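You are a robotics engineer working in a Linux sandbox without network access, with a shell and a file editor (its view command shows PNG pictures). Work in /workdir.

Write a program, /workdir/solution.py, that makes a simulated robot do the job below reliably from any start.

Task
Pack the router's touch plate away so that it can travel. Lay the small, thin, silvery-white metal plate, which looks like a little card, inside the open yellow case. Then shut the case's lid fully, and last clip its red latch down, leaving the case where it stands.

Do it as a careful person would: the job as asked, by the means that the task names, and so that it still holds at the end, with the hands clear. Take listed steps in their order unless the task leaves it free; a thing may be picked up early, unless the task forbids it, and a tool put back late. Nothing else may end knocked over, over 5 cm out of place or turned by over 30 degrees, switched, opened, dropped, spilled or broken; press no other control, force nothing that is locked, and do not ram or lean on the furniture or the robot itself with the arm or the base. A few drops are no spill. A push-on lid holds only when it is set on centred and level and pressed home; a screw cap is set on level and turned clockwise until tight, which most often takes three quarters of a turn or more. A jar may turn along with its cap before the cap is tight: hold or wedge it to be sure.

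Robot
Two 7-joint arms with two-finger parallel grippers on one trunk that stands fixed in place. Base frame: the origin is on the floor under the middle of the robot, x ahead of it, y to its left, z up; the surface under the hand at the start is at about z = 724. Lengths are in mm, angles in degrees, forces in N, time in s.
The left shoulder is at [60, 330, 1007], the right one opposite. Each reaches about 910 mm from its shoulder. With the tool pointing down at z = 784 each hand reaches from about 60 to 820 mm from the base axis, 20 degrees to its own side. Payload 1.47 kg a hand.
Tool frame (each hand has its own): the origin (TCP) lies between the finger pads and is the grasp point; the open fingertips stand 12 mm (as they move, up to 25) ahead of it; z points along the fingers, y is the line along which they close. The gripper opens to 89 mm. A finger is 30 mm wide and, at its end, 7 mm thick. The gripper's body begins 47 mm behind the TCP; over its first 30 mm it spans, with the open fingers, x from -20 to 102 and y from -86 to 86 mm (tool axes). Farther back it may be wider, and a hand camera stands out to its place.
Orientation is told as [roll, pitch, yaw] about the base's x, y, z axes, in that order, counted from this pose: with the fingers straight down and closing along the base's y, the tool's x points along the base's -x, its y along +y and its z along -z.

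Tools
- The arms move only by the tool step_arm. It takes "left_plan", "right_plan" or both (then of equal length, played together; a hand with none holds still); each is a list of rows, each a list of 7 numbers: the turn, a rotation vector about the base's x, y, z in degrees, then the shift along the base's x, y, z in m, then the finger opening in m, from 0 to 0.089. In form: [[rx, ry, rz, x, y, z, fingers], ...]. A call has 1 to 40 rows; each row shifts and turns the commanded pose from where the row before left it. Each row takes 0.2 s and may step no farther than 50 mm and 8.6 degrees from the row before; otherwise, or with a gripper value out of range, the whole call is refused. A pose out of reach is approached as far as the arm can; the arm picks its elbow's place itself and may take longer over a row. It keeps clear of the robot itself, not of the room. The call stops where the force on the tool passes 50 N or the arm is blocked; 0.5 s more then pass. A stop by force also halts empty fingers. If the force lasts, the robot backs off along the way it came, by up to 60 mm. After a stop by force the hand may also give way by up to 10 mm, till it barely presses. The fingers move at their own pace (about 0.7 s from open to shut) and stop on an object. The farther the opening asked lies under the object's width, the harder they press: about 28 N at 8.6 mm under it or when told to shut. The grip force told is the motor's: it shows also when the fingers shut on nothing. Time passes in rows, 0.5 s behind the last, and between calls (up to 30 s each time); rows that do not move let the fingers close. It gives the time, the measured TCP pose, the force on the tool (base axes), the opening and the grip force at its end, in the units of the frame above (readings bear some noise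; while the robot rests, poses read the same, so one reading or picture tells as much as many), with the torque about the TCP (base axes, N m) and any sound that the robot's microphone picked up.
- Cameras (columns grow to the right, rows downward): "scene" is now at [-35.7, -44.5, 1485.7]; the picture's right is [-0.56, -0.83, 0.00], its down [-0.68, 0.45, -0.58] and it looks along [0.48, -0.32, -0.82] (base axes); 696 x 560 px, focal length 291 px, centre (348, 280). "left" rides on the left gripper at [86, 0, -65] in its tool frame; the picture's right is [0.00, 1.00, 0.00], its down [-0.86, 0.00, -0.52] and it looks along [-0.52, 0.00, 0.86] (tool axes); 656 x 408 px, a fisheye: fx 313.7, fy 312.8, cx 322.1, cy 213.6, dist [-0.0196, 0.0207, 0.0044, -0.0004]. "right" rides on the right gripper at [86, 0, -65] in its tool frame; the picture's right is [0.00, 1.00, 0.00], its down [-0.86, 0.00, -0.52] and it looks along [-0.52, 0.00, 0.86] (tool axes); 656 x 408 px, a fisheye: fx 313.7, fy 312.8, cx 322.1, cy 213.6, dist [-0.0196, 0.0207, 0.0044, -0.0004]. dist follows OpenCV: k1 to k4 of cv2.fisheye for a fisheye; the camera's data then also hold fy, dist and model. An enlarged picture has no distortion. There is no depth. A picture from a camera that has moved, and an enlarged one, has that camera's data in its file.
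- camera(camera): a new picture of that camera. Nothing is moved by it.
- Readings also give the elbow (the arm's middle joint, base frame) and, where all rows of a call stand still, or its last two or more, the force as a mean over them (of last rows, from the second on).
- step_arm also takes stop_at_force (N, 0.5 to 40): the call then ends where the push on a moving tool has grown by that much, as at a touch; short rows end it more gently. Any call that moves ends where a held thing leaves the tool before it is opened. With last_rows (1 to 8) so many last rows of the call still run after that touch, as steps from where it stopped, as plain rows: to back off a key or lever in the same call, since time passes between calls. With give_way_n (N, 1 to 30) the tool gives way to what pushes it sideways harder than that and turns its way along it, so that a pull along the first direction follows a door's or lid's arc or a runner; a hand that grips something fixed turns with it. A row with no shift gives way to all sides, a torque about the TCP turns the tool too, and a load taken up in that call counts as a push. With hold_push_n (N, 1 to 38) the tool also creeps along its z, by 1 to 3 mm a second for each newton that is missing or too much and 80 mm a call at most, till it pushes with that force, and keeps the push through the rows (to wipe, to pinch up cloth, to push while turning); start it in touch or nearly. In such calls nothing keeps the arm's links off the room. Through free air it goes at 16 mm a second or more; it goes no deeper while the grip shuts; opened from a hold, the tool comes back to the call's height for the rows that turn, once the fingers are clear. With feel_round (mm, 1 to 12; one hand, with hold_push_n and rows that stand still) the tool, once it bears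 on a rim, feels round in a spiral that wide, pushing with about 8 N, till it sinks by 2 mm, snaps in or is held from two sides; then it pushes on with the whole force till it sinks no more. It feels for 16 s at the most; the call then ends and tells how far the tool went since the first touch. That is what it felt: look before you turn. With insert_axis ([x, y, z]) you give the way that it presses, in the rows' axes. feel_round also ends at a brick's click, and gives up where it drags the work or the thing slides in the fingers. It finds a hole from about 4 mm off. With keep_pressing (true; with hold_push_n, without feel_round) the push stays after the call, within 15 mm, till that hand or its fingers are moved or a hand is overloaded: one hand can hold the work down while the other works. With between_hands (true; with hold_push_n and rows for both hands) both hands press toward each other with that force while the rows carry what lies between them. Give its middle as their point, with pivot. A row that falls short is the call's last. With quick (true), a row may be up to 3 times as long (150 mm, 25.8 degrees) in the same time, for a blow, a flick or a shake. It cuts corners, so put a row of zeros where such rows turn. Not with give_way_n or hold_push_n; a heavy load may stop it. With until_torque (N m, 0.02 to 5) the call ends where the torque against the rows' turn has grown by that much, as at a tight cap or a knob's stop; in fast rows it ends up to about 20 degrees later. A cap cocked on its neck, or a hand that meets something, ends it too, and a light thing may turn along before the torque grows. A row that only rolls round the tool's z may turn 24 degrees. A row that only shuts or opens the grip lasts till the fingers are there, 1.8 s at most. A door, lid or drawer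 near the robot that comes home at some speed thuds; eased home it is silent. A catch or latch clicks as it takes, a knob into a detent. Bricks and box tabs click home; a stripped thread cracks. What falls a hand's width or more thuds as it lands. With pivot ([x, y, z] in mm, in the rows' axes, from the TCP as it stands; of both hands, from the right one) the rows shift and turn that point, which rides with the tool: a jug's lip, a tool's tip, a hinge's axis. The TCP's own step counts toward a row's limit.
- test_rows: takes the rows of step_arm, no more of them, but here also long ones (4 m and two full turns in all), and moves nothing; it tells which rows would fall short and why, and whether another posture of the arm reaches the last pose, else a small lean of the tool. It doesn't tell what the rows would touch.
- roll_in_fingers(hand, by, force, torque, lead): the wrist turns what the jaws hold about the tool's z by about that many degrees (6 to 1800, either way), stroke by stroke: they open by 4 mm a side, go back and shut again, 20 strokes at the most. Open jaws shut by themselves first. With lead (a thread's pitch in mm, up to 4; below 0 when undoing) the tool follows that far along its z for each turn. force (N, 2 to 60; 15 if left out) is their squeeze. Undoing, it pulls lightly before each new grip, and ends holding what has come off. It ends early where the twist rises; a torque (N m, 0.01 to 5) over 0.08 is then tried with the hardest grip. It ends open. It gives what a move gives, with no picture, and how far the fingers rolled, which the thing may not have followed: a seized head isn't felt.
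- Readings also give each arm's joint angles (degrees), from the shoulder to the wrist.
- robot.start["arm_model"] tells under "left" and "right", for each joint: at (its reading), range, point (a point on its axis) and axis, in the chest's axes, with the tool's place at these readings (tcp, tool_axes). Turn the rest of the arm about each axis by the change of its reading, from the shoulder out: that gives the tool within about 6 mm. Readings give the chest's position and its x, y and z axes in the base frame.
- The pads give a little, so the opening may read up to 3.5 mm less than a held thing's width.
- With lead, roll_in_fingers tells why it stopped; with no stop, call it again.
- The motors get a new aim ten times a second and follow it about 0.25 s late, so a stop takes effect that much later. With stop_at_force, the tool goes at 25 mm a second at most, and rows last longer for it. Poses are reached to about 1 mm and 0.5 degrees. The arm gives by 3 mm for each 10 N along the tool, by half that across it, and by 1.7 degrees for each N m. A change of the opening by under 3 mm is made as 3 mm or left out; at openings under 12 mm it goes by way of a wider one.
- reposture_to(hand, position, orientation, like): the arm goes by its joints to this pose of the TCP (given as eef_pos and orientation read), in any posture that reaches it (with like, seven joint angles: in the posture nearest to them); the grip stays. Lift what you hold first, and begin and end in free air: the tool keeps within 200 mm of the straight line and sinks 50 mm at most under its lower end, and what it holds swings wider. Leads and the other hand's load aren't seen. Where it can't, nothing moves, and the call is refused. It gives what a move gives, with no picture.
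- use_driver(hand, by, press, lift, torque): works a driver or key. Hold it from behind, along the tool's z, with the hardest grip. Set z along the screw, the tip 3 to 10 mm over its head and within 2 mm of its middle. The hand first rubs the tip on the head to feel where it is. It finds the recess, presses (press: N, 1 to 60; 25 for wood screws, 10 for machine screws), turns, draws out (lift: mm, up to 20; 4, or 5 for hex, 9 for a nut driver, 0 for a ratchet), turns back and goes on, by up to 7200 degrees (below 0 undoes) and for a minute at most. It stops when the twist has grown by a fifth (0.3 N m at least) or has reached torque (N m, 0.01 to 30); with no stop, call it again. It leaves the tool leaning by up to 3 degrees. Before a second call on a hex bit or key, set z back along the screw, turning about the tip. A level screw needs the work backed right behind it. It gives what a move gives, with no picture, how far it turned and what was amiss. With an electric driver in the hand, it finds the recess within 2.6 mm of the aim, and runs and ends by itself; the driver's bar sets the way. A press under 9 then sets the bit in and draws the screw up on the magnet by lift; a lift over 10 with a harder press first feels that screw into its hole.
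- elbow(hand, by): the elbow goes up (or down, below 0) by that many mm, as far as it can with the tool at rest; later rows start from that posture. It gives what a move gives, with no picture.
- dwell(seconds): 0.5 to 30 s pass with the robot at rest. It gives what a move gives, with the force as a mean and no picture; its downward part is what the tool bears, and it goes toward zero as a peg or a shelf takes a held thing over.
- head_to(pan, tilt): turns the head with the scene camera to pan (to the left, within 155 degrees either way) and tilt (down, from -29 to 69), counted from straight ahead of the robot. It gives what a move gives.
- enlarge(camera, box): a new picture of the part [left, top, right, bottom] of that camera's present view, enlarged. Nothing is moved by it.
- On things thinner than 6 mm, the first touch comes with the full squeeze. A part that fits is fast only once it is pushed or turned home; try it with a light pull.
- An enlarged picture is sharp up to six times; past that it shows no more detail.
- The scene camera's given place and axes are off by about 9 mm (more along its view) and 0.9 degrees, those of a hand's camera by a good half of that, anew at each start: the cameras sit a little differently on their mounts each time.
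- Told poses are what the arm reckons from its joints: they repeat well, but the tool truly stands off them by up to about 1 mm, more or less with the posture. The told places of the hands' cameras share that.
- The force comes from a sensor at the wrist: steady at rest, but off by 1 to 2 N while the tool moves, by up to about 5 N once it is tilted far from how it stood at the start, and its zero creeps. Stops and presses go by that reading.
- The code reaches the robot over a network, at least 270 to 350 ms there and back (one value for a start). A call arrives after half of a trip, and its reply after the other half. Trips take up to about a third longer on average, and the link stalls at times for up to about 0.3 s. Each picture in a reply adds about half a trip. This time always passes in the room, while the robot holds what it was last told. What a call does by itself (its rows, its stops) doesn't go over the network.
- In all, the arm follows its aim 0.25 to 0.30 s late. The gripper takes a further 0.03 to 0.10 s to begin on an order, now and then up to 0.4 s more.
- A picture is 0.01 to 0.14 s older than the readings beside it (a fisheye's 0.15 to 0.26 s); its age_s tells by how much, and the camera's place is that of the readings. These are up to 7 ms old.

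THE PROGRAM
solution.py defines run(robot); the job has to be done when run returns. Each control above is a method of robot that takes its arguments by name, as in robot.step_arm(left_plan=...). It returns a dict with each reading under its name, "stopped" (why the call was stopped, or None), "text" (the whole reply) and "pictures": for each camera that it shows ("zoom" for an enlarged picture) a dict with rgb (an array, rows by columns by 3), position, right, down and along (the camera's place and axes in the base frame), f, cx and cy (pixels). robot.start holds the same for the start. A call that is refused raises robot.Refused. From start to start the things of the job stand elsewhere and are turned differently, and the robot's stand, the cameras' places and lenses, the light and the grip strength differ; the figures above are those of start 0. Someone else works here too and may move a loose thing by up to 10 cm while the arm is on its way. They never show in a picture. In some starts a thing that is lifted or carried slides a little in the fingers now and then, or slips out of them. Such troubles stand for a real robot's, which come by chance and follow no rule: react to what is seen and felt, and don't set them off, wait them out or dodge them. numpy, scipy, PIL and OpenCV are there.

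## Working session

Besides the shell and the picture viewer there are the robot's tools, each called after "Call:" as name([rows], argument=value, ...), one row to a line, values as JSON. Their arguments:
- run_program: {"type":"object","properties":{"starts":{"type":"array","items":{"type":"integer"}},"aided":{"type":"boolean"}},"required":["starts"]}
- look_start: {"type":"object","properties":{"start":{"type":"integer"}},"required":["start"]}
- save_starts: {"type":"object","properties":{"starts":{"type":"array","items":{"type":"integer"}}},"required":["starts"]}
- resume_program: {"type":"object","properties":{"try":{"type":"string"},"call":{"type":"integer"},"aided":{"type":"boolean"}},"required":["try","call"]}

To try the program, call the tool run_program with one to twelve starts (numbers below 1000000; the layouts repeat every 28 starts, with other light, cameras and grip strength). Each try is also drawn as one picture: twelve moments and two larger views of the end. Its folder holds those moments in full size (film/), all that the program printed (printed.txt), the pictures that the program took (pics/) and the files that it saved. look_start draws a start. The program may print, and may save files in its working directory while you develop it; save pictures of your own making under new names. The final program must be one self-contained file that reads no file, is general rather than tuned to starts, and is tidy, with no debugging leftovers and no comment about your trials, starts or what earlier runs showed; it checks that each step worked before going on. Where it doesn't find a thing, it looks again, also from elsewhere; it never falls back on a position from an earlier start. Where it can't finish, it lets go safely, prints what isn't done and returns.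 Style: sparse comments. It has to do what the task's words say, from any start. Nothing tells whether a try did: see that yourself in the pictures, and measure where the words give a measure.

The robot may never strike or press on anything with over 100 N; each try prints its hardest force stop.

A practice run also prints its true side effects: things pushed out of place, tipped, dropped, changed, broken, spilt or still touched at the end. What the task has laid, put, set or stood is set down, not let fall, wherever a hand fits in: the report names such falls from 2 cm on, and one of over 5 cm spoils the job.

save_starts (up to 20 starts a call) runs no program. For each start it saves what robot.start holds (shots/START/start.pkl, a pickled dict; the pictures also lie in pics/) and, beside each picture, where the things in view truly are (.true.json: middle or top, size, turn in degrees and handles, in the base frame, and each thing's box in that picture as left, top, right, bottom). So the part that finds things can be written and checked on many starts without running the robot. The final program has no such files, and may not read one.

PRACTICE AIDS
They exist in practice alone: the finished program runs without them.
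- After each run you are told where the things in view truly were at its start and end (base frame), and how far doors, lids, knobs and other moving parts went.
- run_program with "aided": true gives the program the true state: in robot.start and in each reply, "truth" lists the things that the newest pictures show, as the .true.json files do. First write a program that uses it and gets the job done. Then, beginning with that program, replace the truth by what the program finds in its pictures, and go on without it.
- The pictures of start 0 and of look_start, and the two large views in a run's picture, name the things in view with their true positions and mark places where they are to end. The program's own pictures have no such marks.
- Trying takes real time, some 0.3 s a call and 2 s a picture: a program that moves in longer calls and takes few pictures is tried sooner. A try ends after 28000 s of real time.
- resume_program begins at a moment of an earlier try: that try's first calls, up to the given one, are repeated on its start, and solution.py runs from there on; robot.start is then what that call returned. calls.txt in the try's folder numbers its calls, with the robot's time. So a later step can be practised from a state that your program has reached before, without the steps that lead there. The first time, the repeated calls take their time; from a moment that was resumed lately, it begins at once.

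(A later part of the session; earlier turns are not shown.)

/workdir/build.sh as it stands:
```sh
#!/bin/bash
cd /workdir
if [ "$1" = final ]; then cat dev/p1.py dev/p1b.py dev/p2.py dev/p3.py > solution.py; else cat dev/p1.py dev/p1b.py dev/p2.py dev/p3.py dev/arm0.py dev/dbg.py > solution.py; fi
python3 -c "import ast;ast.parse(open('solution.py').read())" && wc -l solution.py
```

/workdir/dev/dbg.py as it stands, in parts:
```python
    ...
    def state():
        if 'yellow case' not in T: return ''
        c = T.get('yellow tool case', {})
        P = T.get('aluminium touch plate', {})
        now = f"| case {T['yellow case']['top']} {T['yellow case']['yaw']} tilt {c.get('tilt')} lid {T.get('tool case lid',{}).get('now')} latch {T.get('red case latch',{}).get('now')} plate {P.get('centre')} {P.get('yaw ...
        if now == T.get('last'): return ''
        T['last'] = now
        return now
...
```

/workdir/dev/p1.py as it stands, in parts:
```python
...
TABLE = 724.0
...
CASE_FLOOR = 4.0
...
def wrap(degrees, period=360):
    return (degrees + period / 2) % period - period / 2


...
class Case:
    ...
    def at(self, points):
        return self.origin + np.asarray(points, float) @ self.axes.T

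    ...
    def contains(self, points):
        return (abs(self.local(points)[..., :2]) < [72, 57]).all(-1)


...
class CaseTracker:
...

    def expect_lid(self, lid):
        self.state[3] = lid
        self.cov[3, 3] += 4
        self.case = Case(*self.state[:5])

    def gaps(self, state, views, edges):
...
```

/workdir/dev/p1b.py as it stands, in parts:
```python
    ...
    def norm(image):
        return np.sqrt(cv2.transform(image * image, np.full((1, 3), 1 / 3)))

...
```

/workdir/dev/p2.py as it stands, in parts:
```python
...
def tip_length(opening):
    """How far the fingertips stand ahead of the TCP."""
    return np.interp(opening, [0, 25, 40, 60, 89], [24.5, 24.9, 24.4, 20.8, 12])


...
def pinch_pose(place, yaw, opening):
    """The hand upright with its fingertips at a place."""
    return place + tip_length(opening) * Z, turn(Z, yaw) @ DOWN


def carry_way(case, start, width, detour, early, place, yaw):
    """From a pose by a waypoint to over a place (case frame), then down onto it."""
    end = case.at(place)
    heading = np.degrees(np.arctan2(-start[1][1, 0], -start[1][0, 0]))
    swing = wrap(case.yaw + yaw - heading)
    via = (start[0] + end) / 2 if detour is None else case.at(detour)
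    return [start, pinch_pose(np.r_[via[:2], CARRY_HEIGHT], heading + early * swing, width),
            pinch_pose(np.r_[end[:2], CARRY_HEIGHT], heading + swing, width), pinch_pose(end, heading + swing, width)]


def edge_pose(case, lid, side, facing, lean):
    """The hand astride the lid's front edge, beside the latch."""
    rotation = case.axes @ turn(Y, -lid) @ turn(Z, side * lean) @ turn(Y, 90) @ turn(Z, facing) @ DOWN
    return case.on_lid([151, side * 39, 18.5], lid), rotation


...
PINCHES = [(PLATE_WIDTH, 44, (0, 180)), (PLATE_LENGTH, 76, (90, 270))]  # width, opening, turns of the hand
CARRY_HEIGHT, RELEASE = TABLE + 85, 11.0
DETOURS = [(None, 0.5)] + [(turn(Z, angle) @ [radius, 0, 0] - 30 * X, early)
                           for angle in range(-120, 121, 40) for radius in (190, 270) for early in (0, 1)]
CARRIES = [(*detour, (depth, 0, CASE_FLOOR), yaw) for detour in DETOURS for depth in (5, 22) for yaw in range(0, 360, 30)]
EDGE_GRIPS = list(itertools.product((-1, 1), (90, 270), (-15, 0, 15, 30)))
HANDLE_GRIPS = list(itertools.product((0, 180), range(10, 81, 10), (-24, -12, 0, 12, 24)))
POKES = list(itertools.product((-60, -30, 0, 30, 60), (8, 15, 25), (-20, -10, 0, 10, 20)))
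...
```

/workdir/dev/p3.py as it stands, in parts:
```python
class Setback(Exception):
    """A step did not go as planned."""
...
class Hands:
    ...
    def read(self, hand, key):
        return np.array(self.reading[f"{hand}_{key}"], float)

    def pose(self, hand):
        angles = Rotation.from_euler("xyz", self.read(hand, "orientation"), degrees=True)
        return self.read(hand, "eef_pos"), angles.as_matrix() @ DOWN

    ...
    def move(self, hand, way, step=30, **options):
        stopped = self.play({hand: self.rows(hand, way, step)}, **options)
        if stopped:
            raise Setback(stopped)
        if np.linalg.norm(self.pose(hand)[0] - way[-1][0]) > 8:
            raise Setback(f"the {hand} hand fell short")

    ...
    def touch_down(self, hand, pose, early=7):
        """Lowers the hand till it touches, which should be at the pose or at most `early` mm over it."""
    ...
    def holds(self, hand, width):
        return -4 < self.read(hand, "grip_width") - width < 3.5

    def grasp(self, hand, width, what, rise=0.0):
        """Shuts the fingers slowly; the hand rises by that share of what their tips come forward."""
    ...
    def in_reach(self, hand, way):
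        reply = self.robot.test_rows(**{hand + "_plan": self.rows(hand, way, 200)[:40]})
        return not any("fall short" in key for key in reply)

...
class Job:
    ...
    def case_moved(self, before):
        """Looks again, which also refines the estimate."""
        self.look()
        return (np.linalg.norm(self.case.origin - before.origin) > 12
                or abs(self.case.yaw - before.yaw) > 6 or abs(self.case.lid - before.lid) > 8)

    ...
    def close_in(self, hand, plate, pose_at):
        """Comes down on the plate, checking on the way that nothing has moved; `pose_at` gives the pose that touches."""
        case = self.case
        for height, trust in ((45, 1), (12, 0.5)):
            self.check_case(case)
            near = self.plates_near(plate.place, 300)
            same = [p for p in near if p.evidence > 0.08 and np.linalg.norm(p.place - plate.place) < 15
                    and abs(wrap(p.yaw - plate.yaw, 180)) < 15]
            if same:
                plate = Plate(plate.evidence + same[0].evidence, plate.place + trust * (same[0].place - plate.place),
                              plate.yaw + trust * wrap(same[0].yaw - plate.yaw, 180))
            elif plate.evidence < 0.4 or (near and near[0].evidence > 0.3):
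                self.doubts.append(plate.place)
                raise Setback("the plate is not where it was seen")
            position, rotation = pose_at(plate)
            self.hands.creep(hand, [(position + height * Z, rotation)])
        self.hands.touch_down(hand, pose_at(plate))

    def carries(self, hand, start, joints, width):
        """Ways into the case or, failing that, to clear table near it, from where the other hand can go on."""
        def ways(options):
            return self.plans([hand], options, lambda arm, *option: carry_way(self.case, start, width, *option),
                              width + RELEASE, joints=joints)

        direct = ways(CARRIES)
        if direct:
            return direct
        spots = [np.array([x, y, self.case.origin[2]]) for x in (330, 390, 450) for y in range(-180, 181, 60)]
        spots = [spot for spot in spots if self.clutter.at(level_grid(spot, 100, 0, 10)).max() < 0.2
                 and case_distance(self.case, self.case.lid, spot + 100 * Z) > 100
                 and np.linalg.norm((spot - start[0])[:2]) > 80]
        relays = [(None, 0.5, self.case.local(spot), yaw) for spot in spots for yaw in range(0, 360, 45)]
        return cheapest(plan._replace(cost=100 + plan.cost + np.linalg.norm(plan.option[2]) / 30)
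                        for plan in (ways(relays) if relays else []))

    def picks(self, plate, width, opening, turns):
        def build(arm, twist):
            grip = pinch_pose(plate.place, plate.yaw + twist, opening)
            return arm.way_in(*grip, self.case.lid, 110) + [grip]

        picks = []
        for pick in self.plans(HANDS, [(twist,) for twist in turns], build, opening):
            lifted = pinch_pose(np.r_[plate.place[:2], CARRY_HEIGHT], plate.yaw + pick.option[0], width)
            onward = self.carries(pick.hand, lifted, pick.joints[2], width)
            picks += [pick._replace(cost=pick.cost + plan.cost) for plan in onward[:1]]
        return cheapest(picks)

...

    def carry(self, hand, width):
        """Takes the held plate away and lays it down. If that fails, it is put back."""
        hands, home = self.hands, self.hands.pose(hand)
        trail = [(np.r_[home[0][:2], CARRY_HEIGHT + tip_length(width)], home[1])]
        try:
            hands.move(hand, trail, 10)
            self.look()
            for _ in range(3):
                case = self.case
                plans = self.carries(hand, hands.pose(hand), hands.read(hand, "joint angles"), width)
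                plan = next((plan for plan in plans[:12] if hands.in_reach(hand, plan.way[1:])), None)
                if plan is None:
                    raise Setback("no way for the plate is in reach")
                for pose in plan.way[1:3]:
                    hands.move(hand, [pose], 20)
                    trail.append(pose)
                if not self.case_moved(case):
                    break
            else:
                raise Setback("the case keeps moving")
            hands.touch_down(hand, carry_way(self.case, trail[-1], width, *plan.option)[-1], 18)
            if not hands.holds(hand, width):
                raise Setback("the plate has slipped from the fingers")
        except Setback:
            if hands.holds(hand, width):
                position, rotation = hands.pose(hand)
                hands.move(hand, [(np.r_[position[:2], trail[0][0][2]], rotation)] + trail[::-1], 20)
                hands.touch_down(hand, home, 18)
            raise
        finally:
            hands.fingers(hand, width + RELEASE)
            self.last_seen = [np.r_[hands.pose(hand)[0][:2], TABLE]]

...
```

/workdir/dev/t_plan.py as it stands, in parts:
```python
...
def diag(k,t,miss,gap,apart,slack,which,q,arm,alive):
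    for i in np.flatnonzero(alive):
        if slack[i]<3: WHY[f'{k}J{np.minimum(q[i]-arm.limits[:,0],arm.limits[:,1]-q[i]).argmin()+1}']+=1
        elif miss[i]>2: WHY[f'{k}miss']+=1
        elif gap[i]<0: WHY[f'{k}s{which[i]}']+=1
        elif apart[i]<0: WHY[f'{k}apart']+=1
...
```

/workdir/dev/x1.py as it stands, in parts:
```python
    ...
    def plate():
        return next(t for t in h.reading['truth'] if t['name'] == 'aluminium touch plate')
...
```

```bash
cd /workdir; d=$(ls -d runs/* | tail -1); cut -c1-230 $d/printed.txt | grep -v ' repo ' | head -150
```

```text
 LOOK True [311.4  40.8 122.5 103.9 723.6] sd [2.9 3.5 0.6 1.1] sup [ 76. 100.  57.] err [ 0.4 -1.2  0.5 -1.1] 1.6s
 LOOK True [311.8  41.5 122.5 104.3 723.4] sd [2.8 3.1 0.5 0.8] sup [ 81. 100.  59.] err [ 0.8 -0.5  0.5 -0.7] 2.6s
 PLATES [(0.12, [369.0, 94.0], 116), (0.09, [689.0, 458.0], 176), (0.07, [689.0, 394.0], 0)] ([368.0, 96.0, 725.0], 117.0, 0)
   t=113 step l p=[311.7, 40.5, 1074.6] F=[0.0, 0.1, 0.3] w=88.3 J=[46, -18, 2, 118, 1, 81, 0]   
 LOOK True [311.8  42.8 122.3 104.5 723.9] sd [1.  0.9 0.3 0.4] sup [ 82. 151.  57.] err [ 0.8  0.8  0.3 -0.5] 1.8s
   t=118 step l p=[311.6, 40.5, 1074.0] F=[0.0, 0.0, 0.1] w=88.3 J=[46, -18, 2, 118, 1, 81, 0]   
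   t=120 step l p=[204.4, 164.4, 1073.4] F=[0.0, -0.3, 0.0] w=88.3 J=[47, -51, 1, 139, 1, 92, -1]   
 PLATES [(0.23, [369.0, 95.3], 119), (0.09, [689.0, 458.0], 176), (0.07, [689.0, 394.0], 0)] ([368.0, 96.0, 725.0], 117.0, 0)
   t=131 step l p=[313.1, 40.2, 1073.8] F=[0.2, -0.1, 0.7] w=88.3 J=[45, -18, 4, 118, 1, 80, 109]   
 LOOK True [310.3  42.  122.  105.  724.1] sd [0.3 0.4 0.2 0.3] sup [ 81. 227.  56.] err [-0.7  0.  -0.  -0. ] 1.8s
   t=136 step l p=[312.5, 40.0, 1072.9] F=[-0.2, -0.1, 0.4] w=88.3 J=[45, -18, 3, 118, 1, 80, 109]   
   t=138 step l p=[203.8, 164.4, 1074.0] F=[0.6, -0.5, 0.0] w=88.3 J=[47, -51, 1, 139, 1, 92, 109]   
 PLATES [(0.37, [368.0, 95.7], 117), (0.09, [495.0, 58.0], 80), (0.09, [689.0, 458.0], 176)] ([368.0, 96.0, 725.0], 117.0, 0)
 PLANS 25 [(5.8, 'l', ((16, -11, 3.0), 90)), (6.3, 'l', ((0, -11, 3.0), 90)), (6.4, 'r', ((16, -11, 3.0), 90))]
   t=156 step l p=[370.7, 114.6, 861.4] F=[-0.1, 0.0, 0.3] w=0.0 J=[33, -8, 2, 145, 0, 43, 62]   
 TOOK left ((16, -11, 3.0), 90) J [35, -8, 0, 145, 0, 43, 62]
 LOOK True [310.5  42.3 121.8 105.  724. ] sd [0.4 0.4 0.2 0.3] sup [ 83. 225.  54.] err [-0.5  0.3 -0.2 -0. ] 1.9s
 PLATES [(0.16, [368.0, 95.7], 116), (0.14, [489.5, -0.3], 96), (0.13, [489.5, 44.7], 84)] ([368.0, 96.0, 725.0], 117.0, 0)
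   t=164 step l p=[371.0, 114.8, 796.1] F=[0.1, -0.4, 0.1] w=0.0 J=[33, 2, 2, 148, 0, 30, 61]   
 LOOK True [310.5  42.  121.7 104.9 724. ] sd [0.4 0.4 0.2 0.3] sup [ 83. 156.  54.] err [-0.5  0.  -0.3 -0.1] 2.1s
 PLATES [(0.15, [492.0, 34.0], 84), (0.06, [437.0, 26.7], 108), (0.06, [456.5, 44.7], 96)] ([368.0, 96.0, 725.0], 117.0, 0)
   t=172 step l p=[371.0, 114.8, 763.6] F=[0.2, -0.2, 0.3] w=0.0 J=[33, 8, 2, 148, -1, 24, 61]   
   t=173 step l p=[370.9, 114.2, 758.6] F=[0.0, -0.2, 0.1] w=0.0 J=[32, 9, 2, 148, 0, 24, 61]   
   t=176 step l p=[370.7, 114.5, 751.1] F=[0.2, -0.2, 0.5] w=0.0 J=[33, 10, 2, 148, -1, 22, 61] STOP stopped in row the force on the tool changed by as much as w  
   t=183 step l p=[411.6, 184.7, 751.0] F=[-0.8, -1.2, 5.4] w=0.0 J=[24, 10, -1, 148, 1, 22, 48]   | case [311.0, 42.0, 728.0] 122.0 tilt 0 lid 105.0 latch 80.0 plate [409.0, 164.0, 725.0] 116.0 0
   t=185 step l p=[410.9, 185.3, 820.2] F=[-0.1, -0.2, 0.0] w=0.0 J=[24, -2, -2, 147, 0, 35, 48]   | case [311.0, 42.0, 728.0] 122.0 tilt 0 lid 105.0 latch 80.0 plate [409.0, 165.0, 725.0] 116.0 0
   t=189 step l p=[263.5, 245.6, 1072.6] F=[0.2, -0.1, -0.3] w=0.0 J=[23, -51, 0, 139, 0, 92, 49]   
   t=194 step l p=[215.2, 485.7, 1074.1] F=[0.1, -0.2, 0.2] w=88.8 J=[-45, -51, 0, 139, 0, 92, 75]   
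 LOOK True [310.5  42.  121.7 104.9 724. ] sd [0.4 0.5 0.2 0.3] sup [84. 99. 58.] err [-0.5  0.  -0.3 -0.1] 1.7s
 PLATES [(0.66, [409.0, 164.0], 119), (0.09, [685.0, 454.0], 176), (0.07, [519.0, 308.0], 160)] ([409.0, 165.0, 725.0], 116.0, 0)
 PLANS 4 [(17.6, 'l', (180,)), (17.9, 'r', (180,)), (18.2, 'l', (0,))]
   t=219 step l p=[409.5, 164.4, 857.9] F=[0.1, 0.1, -0.1] w=44.0 J=[18, -6, 7, 143, 1, 43, 143]   
 TOOK left (180,) J [25, -6, 0, 143, 0, 43, 144]
 LOOK True [310.8  42.2 121.7 104.9 724. ] sd [0.3 0.4 0.2 0.4] sup [ 85. 164.  57.] err [-0.2  0.2 -0.3 -0.1] 2.1s
 PLATES [(0.7, [407.6, 164.0], 116), (0.12, [529.0, 56.0], 8), (0.12, [530.5, 83.0], 12)] ([409.0, 165.0, 725.0], 116.0, 0)
   t=227 step l p=[407.9, 163.8, 792.4] F=[0.1, -0.1, 0.1] w=44.0 J=[18, 4, 8, 146, -1, 30, 142]   
 LOOK True [310.7  42.5 121.7 104.9 724. ] sd [0.3 0.4 0.2 0.4] sup [83. 81. 57.] err [-0.3  0.5 -0.3 -0.1] 2.5s
 PLATES [(0.3, [407.6, 164.0], 116), (0.13, [527.6, 56.0], 8), (0.12, [529.1, 83.0], 12)] ([409.0, 165.0, 725.0], 116.0, 0)
   t=235 step l p=[407.5, 163.9, 758.8] F=[0.0, 0.2, -0.1] w=44.0 J=[18, 10, 7, 147, -3, 24, 144]   
   t=236 step l p=[408.0, 164.3, 754.7] F=[-0.4, 0.0, 0.1] w=44.0 J=[18, 10, 7, 147, -4, 23, 144]   
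   t=239 step l p=[407.9, 164.1, 747.7] F=[0.2, -0.3, 0.7] w=44.0 J=[19, 12, 6, 147, -4, 22, 145] STOP stopped in row the force on the tool changed by as much as w  
   t=242 step l p=[407.6, 163.9, 749.2] F=[0.3, 0.3, 2.5] w=24.8 J=[18, 11, 7, 146, -3, 22, 144]   | case [311.0, 42.0, 728.0] 122.0 tilt 0 lid 105.0 latch 80.0 plate [407.0, 164.0, 726.0] 116.0 0
   t=245 step l p=[407.6, 163.5, 833.1] F=[0.1, 0.2, -0.2] w=24.8 J=[18, -3, 8, 145, 1, 38, 141]   | case [311.0, 42.0, 728.0] 122.0 tilt 0 lid 105.0 latch 80.0 plate [407.0, 164.0, 810.0] 116.0 0
 LOOK True [310.6  42.7 121.7 104.9 724. ] sd [0.3 0.3 0.2 0.4] sup [ 85. 169.  58.] err [-0.4  0.7 -0.3 -0.1] 1.9s
   t=252 step l p=[353.7, 206.1, 834.1] F=[0.3, -0.1, -0.2] w=24.8 J=[17, -16, 6, 158, 3, 38, 137]   | case [311.0, 42.0, 728.0] 122.0 tilt 0 lid 105.0 latch 80.0 plate [353.0, 207.0, 810.0] 116.0 0
   t=255 step l p=[298.9, 61.1, 833.5] F=[0.1, -0.1, 0.1] w=14.4 J=[29, -8, 19, 150, 4, 38, 137] STOP stopped in row the held thing left the tool; the commanded p thud | case [311.0, 42.0, 728.0] 122.0 tilt 0 lid 105.0 latch 80.0 
   t=256 step l p=[299.0, 61.2, 833.6] F=[0.0, -0.2, 0.2] w=36.5 J=[29, -8, 19, 150, 4, 38, 137]   | case [311.0, 42.0, 728.0] 122.0 tilt 0 lid 105.0 latch 80.0 plate [302.0, 58.0, 729.0] 88.0 0
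stow_plate: stopped in row 8 (left hand): the held thing left the tool; the commanded pose is now the measured one
   t=258 step l p=[298.6, 61.6, 904.0] F=[0.1, 0.0, 0.0] w=36.5 J=[30, -18, 18, 145, 7, 52, 134]   
   t=261 step l p=[206.6, 165.4, 1073.8] F=[0.2, 0.0, 0.0] w=36.5 J=[32, -52, 10, 139, 8, 93, 129]   
   t=266 step l p=[215.5, 485.5, 1073.5] F=[0.0, 0.1, 0.1] w=88.8 J=[-45, -51, 0, 139, 0, 92, 75]   
 LOOK True [310.7  42.7 121.8 105.  724. ] sd [0.4 0.4 0.2 0.4] sup [85. 98. 59.] err [-0.3  0.7 -0.2 -0. ] 2.2s
 PLATES [(0.41, [303.0, 58.0], 88), (0.1, [687.0, 454.0], 0), (0.08, [519.0, 308.0], 160)] ([302.0, 58.0, 729.0], 88.0, 0)
 PLANS 4 [(31.9, 'r', (180,)), (31.9, 'l', (180,)), (33.2, 'l', (0,))]
   t=292 step r p=[303.6, 58.3, 861.6] F=[-0.1, 0.8, -0.3] w=44.5 J=[54, 6, 4, 128, 0, 46, -30]   
 TOOK right (180,) J [58, 6, 0, 128, 0, 46, -30]
 LOOK True [310.7  42.6 121.9 104.8 723.7] sd [0.4 0.4 0.1 0.4] sup [ 55.  86. 242.] err [-0.3  0.6 -0.1 -0.2] 2.1s
 PLATES [(0.82, [301.7, 56.6], 88), (0.07, [441.0, -41.0], 96), (0.04, [256.5, -63.5], 92)] ([302.0, 58.0, 729.0], 88.0, 0)
   t=300 step r p=[301.5, 56.4, 795.8] F=[-0.2, 0.4, -0.5] w=44.5 J=[54, 14, 4, 132, -2, 35, -28]   
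 LOOK True [310.8  42.1 122.  104.8 723.8] sd [0.4 0.5 0.1 0.4] sup [ 51.  64. 181.] err [-0.2  0.1 -0.  -0.2] 2.0s
 PLATES [(0.36, [300.2, 56.6], 88), (0.04, [406.7, 95.6], 68), (0.04, [421.7, -58.9], 8)] ([302.0, 58.0, 729.0], 88.0, 0)
   t=308 step r p=[300.9, 56.5, 763.7] F=[-0.1, 0.3, -0.2] w=44.5 J=[57, 18, 1, 132, -1, 30, -28]   
   t=309 step r p=[301.0, 56.8, 758.1] F=[-0.1, 0.3, -0.6] w=44.5 J=[56, 19, 2, 132, -1, 30, -29]   
   t=312 step r p=[301.3, 56.6, 751.4] F=[-0.3, 0.3, -0.2] w=44.5 J=[56, 20, 2, 132, 0, 28, -30] STOP stopped in row  the force on the tool changed by as much as   
   t=316 step r p=[301.0, 56.5, 752.8] F=[-0.2, 0.2, -0.3] w=24.8 J=[56, 20, 2, 132, -1, 28, -29]   | case [310.0, 42.0, 728.0] 122.0 tilt 0 lid 105.0 latch 80.0 plate [301.0, 58.0, 730.0] 88.0 0
   t=318 step r p=[301.0, 57.0, 833.1] F=[-0.2, 0.2, -0.5] w=24.8 J=[55, 9, 3, 130, 0, 41, -30]   | case [310.0, 42.0, 728.0] 122.0 tilt 0 lid 105.0 latch 80.0 plate [301.0, 58.0, 810.0] 88.0 0
 LOOK True [309.3  42.9 122.1 104.6 723.8] sd [0.4 0.4 0.1 1.4] sup [ 59.  78. 224.] err [-0.7  0.9  0.1 -0.4] 2.2s
   t=325 step r p=[299.4, 59.1, 834.1] F=[-0.1, 0.1, -0.4] w=24.8 J=[55, 9, 3, 130, 0, 41, -31]   | case [310.0, 42.0, 728.0] 122.0 tilt 0 lid 105.0 latch 80.0 plate [299.0, 60.0, 811.0] 90.0 0
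   t=326 step r p=[297.5, 61.1, 833.8] F=[-0.3, 0.0, -0.5] w=24.8 J=[55, 9, 4, 130, -1, 41, -32]   | case [310.0, 42.0, 728.0] 122.0 tilt 0 lid 105.0 latch 80.0 plate [297.0, 62.0, 810.0] 92.0 0
 LOOK True [309.2  43.3 122.2 104.8 723.8] sd [0.4 0.4 0.1 1. ] sup [ 58.  78. 201.] err [-0.8  1.3  0.2 -0.2] 1.9s
   t=334 step r p=[297.5, 62.7, 760.0] F=[-0.2, 0.1, -0.5] w=24.8 J=[55, 19, 4, 131, -2, 30, -32]   | case [310.0, 42.0, 728.0] 122.0 tilt 0 lid 105.0 latch 80.0 plate [297.0, 64.0, 737.0] 92.0 0
   t=337 step r p=[297.6, 63.4, 752.9] F=[-0.4, 0.2, 0.0] w=24.8 J=[55, 20, 4, 131, -2, 28, -32] STOP stopped in row : the force on the tool changed by as much as  | case [310.0, 42.0, 728.0] 122.0 tilt 0 lid 105.0 latch 80.0 plat
   t=339 step r p=[297.6, 63.4, 752.9] F=[-0.4, 0.2, -0.2] w=36.0 J=[55, 20, 4, 131, -2, 28, -32]   
   t=341 step r p=[297.2, 62.8, 865.2] F=[0.0, 0.0, -0.3] w=36.0 J=[53, 6, 6, 128, 0, 46, -33]   
 LOOK True [309.2  42.9 122.1 104.5 723.8] sd [0.4 0.4 0.1 0.8] sup [ 53.  87. 223.] err [-0.8  0.9  0.1 -0.5] 2.0s
 PLATES [(0.81, [297.4, 62.5], 92), (0.15, [224.7, -47.1], 104), (0.07, [416.5, 15.5], 94)] ([297.0, 64.0, 729.0], 92.0, 0)
   t=348 step r p=[297.5, 62.9, 935.2] F=[-0.1, 0.2, -0.7] w=36.0 J=[53, 0, 6, 122, 0, 57, -33]   
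   t=351 step r p=[174.0, -142.0, 1073.6] F=[-0.1, 0.2, -0.2] w=36.0 J=[54, -51, 3, 139, 2, 92, -36]   
   t=356 step r p=[215.5, -485.3, 1074.0] F=[-0.3, 0.2, -0.1] w=88.8 J=[-45, -51, 0, 139, 0, 92, 75]   
 LOOK True [309.3  42.8 122.1 104.8 723.8] sd [0.4 0.5 0.1 0.6] sup [ 84. 101.  57.] err [-0.7  0.8  0.1 -0.2] 1.8s
 PLANS 18 [(7.3, 'r', (-1, 90, 15)), (7.9, 'l', (-1, 90, 15)), (7.9, 'l', (-1, 270, 15))]
   t=367 step r p=[438.5, -54.8, 993.1] F=[-0.4, 0.4, -0.6] w=62.7 J=[34, 12, -5, 97, 14, 88, -8]   
 TOOK right (-1, 90, 15) J [30, 11, -1, 98, 14, 87, -8]
 LOOK True [309.7  42.2 122.2 104.8 721.9] sd [0.4 0.4 0.1 0.2] sup [ 80.  93. 195.] err [-0.3  0.2  0.2 -0.2] 2.0s
   t=374 step r p=[413.7, -49.6, 925.8] F=[-0.5, 0.3, -0.3] w=62.7 J=[35, 11, -4, 110, 15, 76, -9]   
   t=379 step r p=[413.9, -49.7, 925.9] F=[0.0, 0.4, -0.2] w=35.5 J=[35, 11, -4, 110, 15, 76, -9]   
   t=383 step r p=[370.1, 21.3, 934.8] F=[1.2, 0.6, -0.6] w=35.5 J=[52, 18, 2, 98, -10, 84, 27]   | case [308.0, 45.0, 728.0] 122.0 tilt 0 lid 73.6 latch 80.0 plate [295.0, 67.0, 730.0] 92.0 0
   t=385 step r p=[369.5, 20.9, 934.2] F=[1.4, 0.8, 0.2] w=62.4 J=[52, 18, 2, 99, -10, 84, 27]   | case [308.0, 45.0, 728.0] 122.0 tilt 0 lid 73.7 latch 80.0 plate [296.0, 68.0, 729.0] 92.0 0
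   t=387 step r p=[373.9, 47.3, 998.7] F=[1.4, 1.0, 0.1] w=62.4 J=[53, 21, 3, 84, -10, 96, 26]   
   t=391 step r p=[200.9, -160.6, 1073.8] F=[-0.2, 0.4, -0.3] w=62.7 J=[54, -51, -2, 139, -2, 92, 23]   
   t=396 step r p=[215.0, -485.2, 1074.1] F=[-0.4, 0.1, -0.3] w=88.3 J=[-45, -51, 0, 139, 0, 92, 75]   
 LOOK True [309.5  42.6 122.2  73.2 721.8] sd [0.5 0.5 0.2 0.6] sup [82. 99. 52.] err [ 1.5 -2.4  0.2 -0.5] 2.0s
 PLANS 39 [(7.2, 'r', (0, 10, 0)), (7.5, 'r', (180, 10, 0)), (7.7, 'r', (0, 10, 12))]
   t=407 step r p=[406.0, -111.4, 933.5] F=[-3.2, -0.4, -0.9] w=41.6 J=[38, 14, -36, 122, 57, 95, 35]   
 TOOK right (0, 10, 0) J [8, 12, -4, 123, 52, 90, 39]
 LOOK True [309.4  43.1 122.2  72.8 721.4] sd [0.3 0.5 0.2 0.3] sup [ 79.  99. 191.] err [ 1.4 -1.9  0.2 -0.9] 1.9s
   t=415 step r p=[373.5, -56.7, 902.5] F=[-3.3, -0.1, -0.5] w=41.6 J=[42, 13, -31, 128, 62, 86, 35]   
   t=418 step r p=[373.6, -57.0, 902.6] F=[-3.2, -0.2, -0.6] w=13.6 J=[42, 13, -31, 128, 62, 86, 35]   | case [309.0, 45.0, 728.0] 122.0 tilt 0 lid 73.7 latch 80.0 plate [296.0, 68.0, 729.0] 93.0 0
   t=426 step r p=[297.2, 64.2, 861.5] F=[0.9, -1.2, 4.9] w=13.6 J=[68, 9, -5, 123, -10, 52, 126]  thud | case [309.0, 46.0, 728.0] 122.0 tilt 0 lid -0.0 latch 80.0 plate [296.0, 69.0, 729.0] 92.0 0
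   t=428 step r p=[297.0, 64.3, 861.4] F=[0.4, 0.1, -0.1] w=41.9 J=[68, 9, -5, 123, -10, 52, 127]   | case [309.0, 46.0, 728.0] 122.0 tilt 0 lid -0.0 latch 80.0 plate [295.0, 69.0, 729.0] 92.0 0
   t=430 step r p=[289.7, 73.6, 926.8] F=[0.2, 0.1, -0.3] w=41.9 J=[68, 6, -4, 117, -10, 64, 127]   
   t=433 step r p=[169.5, -139.7, 1073.8] F=[-0.3, -0.2, 0.0] w=41.9 J=[68, -52, -5, 139, -4, 92, 123]   
   t=438 step r p=[215.4, -485.1, 1074.0] F=[-0.1, 0.0, -0.1] w=88.8 J=[-45, -51, 0, 139, 0, 92, 75]   
 LOOK True [309.3  43.5 122.2   0.4 721.3] sd [0.4 0.5 0.2 0.9] sup [54. 74. 41.] err [ 0.3 -2.5  0.2  0.4] 2.4s
 LOOK True [309.2  43.8 122.2   0.4 721.2] sd [0.4 0.5 0.2 0.7] sup [53. 74. 41.] err [ 0.2 -2.2  0.2  0.4] 2.3s
 PLANS 12 [(22.4, 'r', (0, 25, 20)), (22.7, 'r', (0, 25, 0)), (23.2, 'r', (-30, 25, 10))]
   t=457 step r p=[403.5, -54.6, 831.1] F=[-0.5, 0.3, -0.1] w=0.0 J=[34, 21, -7, 114, 28, 70, 74]   
 TOOK right (0, 25, 20) J [29, 21, -2, 115, 26, 69, 75]
 LOOK True [309.2  43.4 122.    0.3 721.4] sd [0.3 0.3 0.2 0.4] sup [ 54.  68. 123.] err [ 0.2 -2.6  0.   0.3] 3.0s
   t=466 step r p=[367.6, -40.4, 772.9] F=[-0.8, 0.6, -0.1] w=0.0 J=[38, 24, -7, 121, 32, 60, 71]   
 PLANS 7 [(16.0, 'l', (0, 8, -20)), (18.7, 'l', (-30, 8, -20)), (18.8, 'l', (0, 15, -20))]
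   t=472 step l p=[260.8, 179.1, 906.1] F=[-0.7, -0.1, 0.0] w=0.0 J=[34, -39, -14, 162, 14, 62, 140]   
 TOOK left (0, 8, -20) J [23, -38, -3, 161, 21, 64, 133]
 LOOK True [308.5  43.7 122.2   0.7 721.5] sd [0.3 0.3 0.2 0.3] sup [ 52. 105.  85.] err [-0.5 -2.3  0.2  0.7] 2.2s
   t=480 step l p=[244.1, 157.8, 840.1] F=[-0.7, -0.3, 0.2] w=0.0 J=[40, -31, -13, 169, 20, 46, 137]   
   t=484 step l p=[258.2, 137.7, 777.7] F=[-1.2, 0.3, 0.0] w=0.0 J=[51, -11, -17, 166, 38, 30, 123]   | case [309.0, 46.0, 728.0] 122.0 tilt 0 lid -0.0 latch 5.6 plate [295.0, 69.0, 729.0] 92.0 0
   t=486 step l p=[258.1, 136.8, 777.8] F=[-1.0, 0.4, 0.0] w=0.0 J=[51, -10, -17, 166, 39, 30, 123] r p=[367.7, -39.3, 771.8] F=[-0.7, 0.2, -0.4] w=0.0 J=[38, 24, -7, 121, 32, 60, 71]   
   t=487 step l p=[258.4, 135.6, 777.6] F=[-1.4, 1.9, 0.4] w=0.0 J=[51, -10, -17, 166, 39, 30, 123] r p=[367.8, -38.8, 772.0] F=[0.4, -1.2, -0.4] w=0.0 J=[38, 24, -7, 121, 32, 60, 71]   | case [309.0, 46.0, 728.0] 122.0 tilt 0 lid
   t=488 step l p=[258.5, 135.6, 777.7] F=[-2.6, 2.6, -0.1] w=0.0 J=[51, -10, -17, 166, 38, 30, 124] r p=[367.5, -38.5, 772.4] F=[1.2, -3.0, -0.4] w=0.0 J=[38, 24, -7, 121, 32, 60, 72]   | case [309.0, 46.0, 728.0] 122.0 tilt 0 li
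   t=490 step l p=[258.6, 135.2, 777.5] F=[-3.2, 4.4, -0.1] w=0.0 J=[51, -10, -17, 166, 38, 30, 124] r p=[367.8, -38.3, 772.4] F=[1.9, -4.7, -0.3] w=0.0 J=[38, 24, -7, 121, 32, 60, 72]   | case [309.0, 46.0, 728.0] 122.0 tilt 0 li
   t=491 step l p=[258.5, 135.0, 777.6] F=[-4.7, 5.7, 0.7] w=0.0 J=[51, -10, -17, 165, 38, 31, 124] r p=[367.8, -38.3, 772.5] F=[3.1, -6.0, -0.2] w=0.0 J=[39, 24, -7, 121, 32, 60, 72]   | case [309.0, 46.0, 728.0] 122.0 tilt 0 lid
   t=492 step l p=[258.7, 134.5, 777.5] F=[-5.1, 7.8, 1.7] w=0.0 J=[51, -10, -17, 165, 38, 31, 124] r p=[368.3, -38.6, 772.4] F=[3.5, -7.7, -0.2] w=0.0 J=[39, 24, -7, 121, 32, 60, 72]   | case [309.0, 46.0, 728.0] 122.0 tilt 0 lid
   t=494 step l p=[259.0, 133.8, 777.3] F=[-6.0, 9.7, 2.9] w=0.0 J=[51, -10, -17, 165, 38, 31, 124] r p=[368.6, -38.7, 772.5] F=[5.2, -9.1, -0.2] w=0.0 J=[39, 24, -7, 121, 32, 59, 72]   | case [309.0, 46.0, 728.0] 122.0 tilt 0 lid
   t=495 step l p=[259.5, 132.8, 777.2] F=[-6.5, 8.1, 1.9] w=0.0 J=[51, -9, -17, 165, 39, 31, 124] r p=[368.5, -38.1, 772.5] F=[5.9, -9.2, -0.2] w=0.0 J=[39, 24, -7, 121, 32, 59, 72]   | case [309.0, 46.0, 728.0] 122.0 tilt 0 lid 
   t=496 step l p=[259.9, 132.2, 777.0] F=[-7.1, 9.5, 3.2] w=0.0 J=[51, -9, -17, 165, 39, 31, 124] r p=[368.5, -37.6, 772.6] F=[6.3, -10.9, -0.4] w=0.0 J=[39, 24, -7, 121, 32, 59, 72]  click | case [309.0, 46.0, 728.0] 122.0 tilt 
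   t=500 step l p=[253.6, 142.5, 778.0] F=[-0.7, -0.1, 0.1] w=0.0 J=[50, -12, -17, 167, 38, 30, 123] r p=[372.0, -45.5, 772.4] F=[-0.4, 0.3, 0.2] w=0.0 J=[38, 24, -7, 121, 32, 60, 71]   
   t=502 step l p=[268.5, 163.9, 843.0] F=[-0.8, -0.1, -0.1] w=0.0 J=[40, -27, -17, 165, 19, 46, 135]   
   t=504 step l p=[231.7, 192.4, 1073.4] F=[0.0, -0.1, -0.2] w=0.0 J=[35, -51, 2, 139, 2, 92, 160]   
   t=509 step l p=[215.6, 485.7, 1073.9] F=[-0.1, -0.3, 0.1] w=88.8 J=[-45, -51, 0, 139, 0, 92, 75]   
   t=511 step r p=[405.6, -59.3, 831.9] F=[-0.8, 0.4, -0.3] w=0.0 J=[35, 21, -9, 114, 28, 70, 73]   
   t=515 step r p=[232.8, -193.6, 1073.8] F=[-0.2, 0.2, 0.0] w=0.0 J=[36, -51, 2, 139, 1, 92, 99]   
   t=520 step r p=[215.5, -486.0, 1074.0] F=[-0.1, 0.0, -0.1] w=88.8 J=[-45, -51, 0, 139, 0, 92, 75]   
Done: plate in the case, lid shut, latch clipped.
real 1012 cpu 129
                                                                                                                                                                                                                                      
```

```bash
cd /workdir; python3 - <<'EOF'
s=open('dev/p2.py').read()
a=s.index('def carry_way'); b=s.index('def edge_pose')
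s=s[:a]+'''def carry_way(case, start, width, detour, early, place, yaw):
    """Level from a pose by a halt outside the case to over a place (case frame), then down onto it."""
    end, height = case.at(place), start[0][2] - tip_length(width)
    heading = np.degrees(np.arctan2(-start[1][1, 0], -start[1][0, 0]))
    swing = wrap(case.yaw + yaw - heading)
    if detour is None:
        early = max(0, 1 - 130 / max(np.linalg.norm((end - start[0])[:2]), 1))
        halt = start[0] + early * (end - start[0])
    else:
        halt = case.at(detour)
    return [start, pinch_pose(np.r_[halt[:2], height], heading + early * swing, width),
            pinch_pose(np.r_[end[:2], height], heading + swing, width), pinch_pose(end, heading + swing, width)]


'''+s[b:]
s=s.replace('CARRY_HEIGHT, RELEASE = TABLE + 85, 11.0','RELEASE = 11.0')
s=s.replace('DETOURS = [(None, 0.5)]','DETOURS = [(None, 0)]')
s=s.replace('''CARRIES = [(*detour, (depth, 0, CASE_FLOOR), yaw) for detour in DETOURS for depth in (5, 22) for yaw in range(0, 360, 30)]
''','''CARRIES = [(*detour, (depth, 0, CASE_FLOOR), yaw) for detour in DETOURS for depth in (5, 22) for yaw in range(0, 360, 30)]
CARRIES += [(None, 0, (10, side, CASE_FLOOR), yaw) for side in (-12, 12) for yaw in range(0, 360, 30)]
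''')
open('dev/p2.py','w').write(s)

s=open('dev/p1.py').read()
s=s.replace('''    def expect_lid(self, lid):
        self.state[3] = lid
        self.cov[3, 3] += 4
        self.case = Case(*self.state[:5])
''','''    def felt_table(self, height):
        gain = self.cov[4] / (self.cov[4, 4] + 1e-3)
        self.state = self.state + gain * (height - self.state[4])
        self.cov = self.cov - np.outer(gain, self.cov[4])
        self.case = Case(*self.state[:5])

    def turned_lid(self, lid):
        self.state[3] = lid
        self.cov = self.cov + np.diag(np.r_[4, 4, 1.5, 2, np.zeros(19)] ** 2)
        self.case = Case(*self.state[:5])
''')
open('dev/p1.py','w').write(s)

s=open('dev/p3.py').read()
s=s.replace('expect_lid','turned_lid')
s=s.replace('''            lifted = pinch_pose(np.r_[plate.place[:2], CARRY_HEIGHT], plate.yaw + pick.option[0], width)
''','''            lifted = self.lifted(pinch_pose(plate.place, plate.yaw + pick.option[0], width))
''')
s=s.replace('''    def carries(self''','''    def lifted(self, pose):
        """The plate is carried no higher than it must be, in case it slips."""
        return pose[0] + (15 if self.case.contains(pose[0]) else 75) * Z, pose[1]

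    def carries(self''')
s=s.replace('relays = [(None, 0.5,','relays = [(None, 0,')
s=s.replace('''        self.doubts.append(plate.place)
        hands.grasp(pick.hand, width, "the plate", 0.7)
        self.doubts = []
''','''        floor = hands.pose(pick.hand)[0][2] - tip_length(opening)
        self.doubts.append(plate.place)
        hands.grasp(pick.hand, width, "the plate", 0.7)
        self.doubts = []
        if not self.case.contains(plate.place):
            self.tracker.felt_table(floor)
''')
a=s.index('    def carry(self'); b=s.index('        except Setback:\n            if hands.holds')
s=s[:a]+'''    def carry(self, hand, width):
        """Takes the held plate away and lays it down. If that fails, it is put back."""
        hands, home = self.hands, self.hands.pose(hand)
        trail = [self.lifted(home)]
        try:
            for _ in range(3):
                case = self.case
                plans = self.carries(hand, trail[-1], hands.read(hand, "joint angles"), width)
                plan = next((plan for plan in plans[:12] if hands.in_reach(hand, plan.way)), None)
                if plan is None:
                    raise Setback("no way for the plate is in reach")
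                hands.move(hand, plan.way[:1], 10)
                hands.move(hand, plan.way[1:2], 20)
                trail.append(plan.way[1])
                if not self.case_moved(case):
                    break
            else:
                raise Setback("the case keeps moving")
            over, down = carry_way(self.case, plan.way[0], width, *plan.option)[2:]
            hands.move(hand, [over, (down[0] + min(30, (over[0] - down[0])[2]) * Z, down[1])], 18)
            hands.touch_down(hand, down, 18)
            if not hands.holds(hand, width):
                raise Setback("the plate has slipped from the fingers")
'''+s[b:]
open('dev/p3.py','w').write(s)
EOF
./build.sh; grep -n "" runs/020_start2/calls.txt | awk '$2>410 && $2<430' 
```

```text
1081 solution.py
169:169 414.9 s step_arm
170:170 417.7 s step_arm
171:171 425.5 s step_arm
172:172 427.6 s step_arm
173:173 429.7 s step_arm
```

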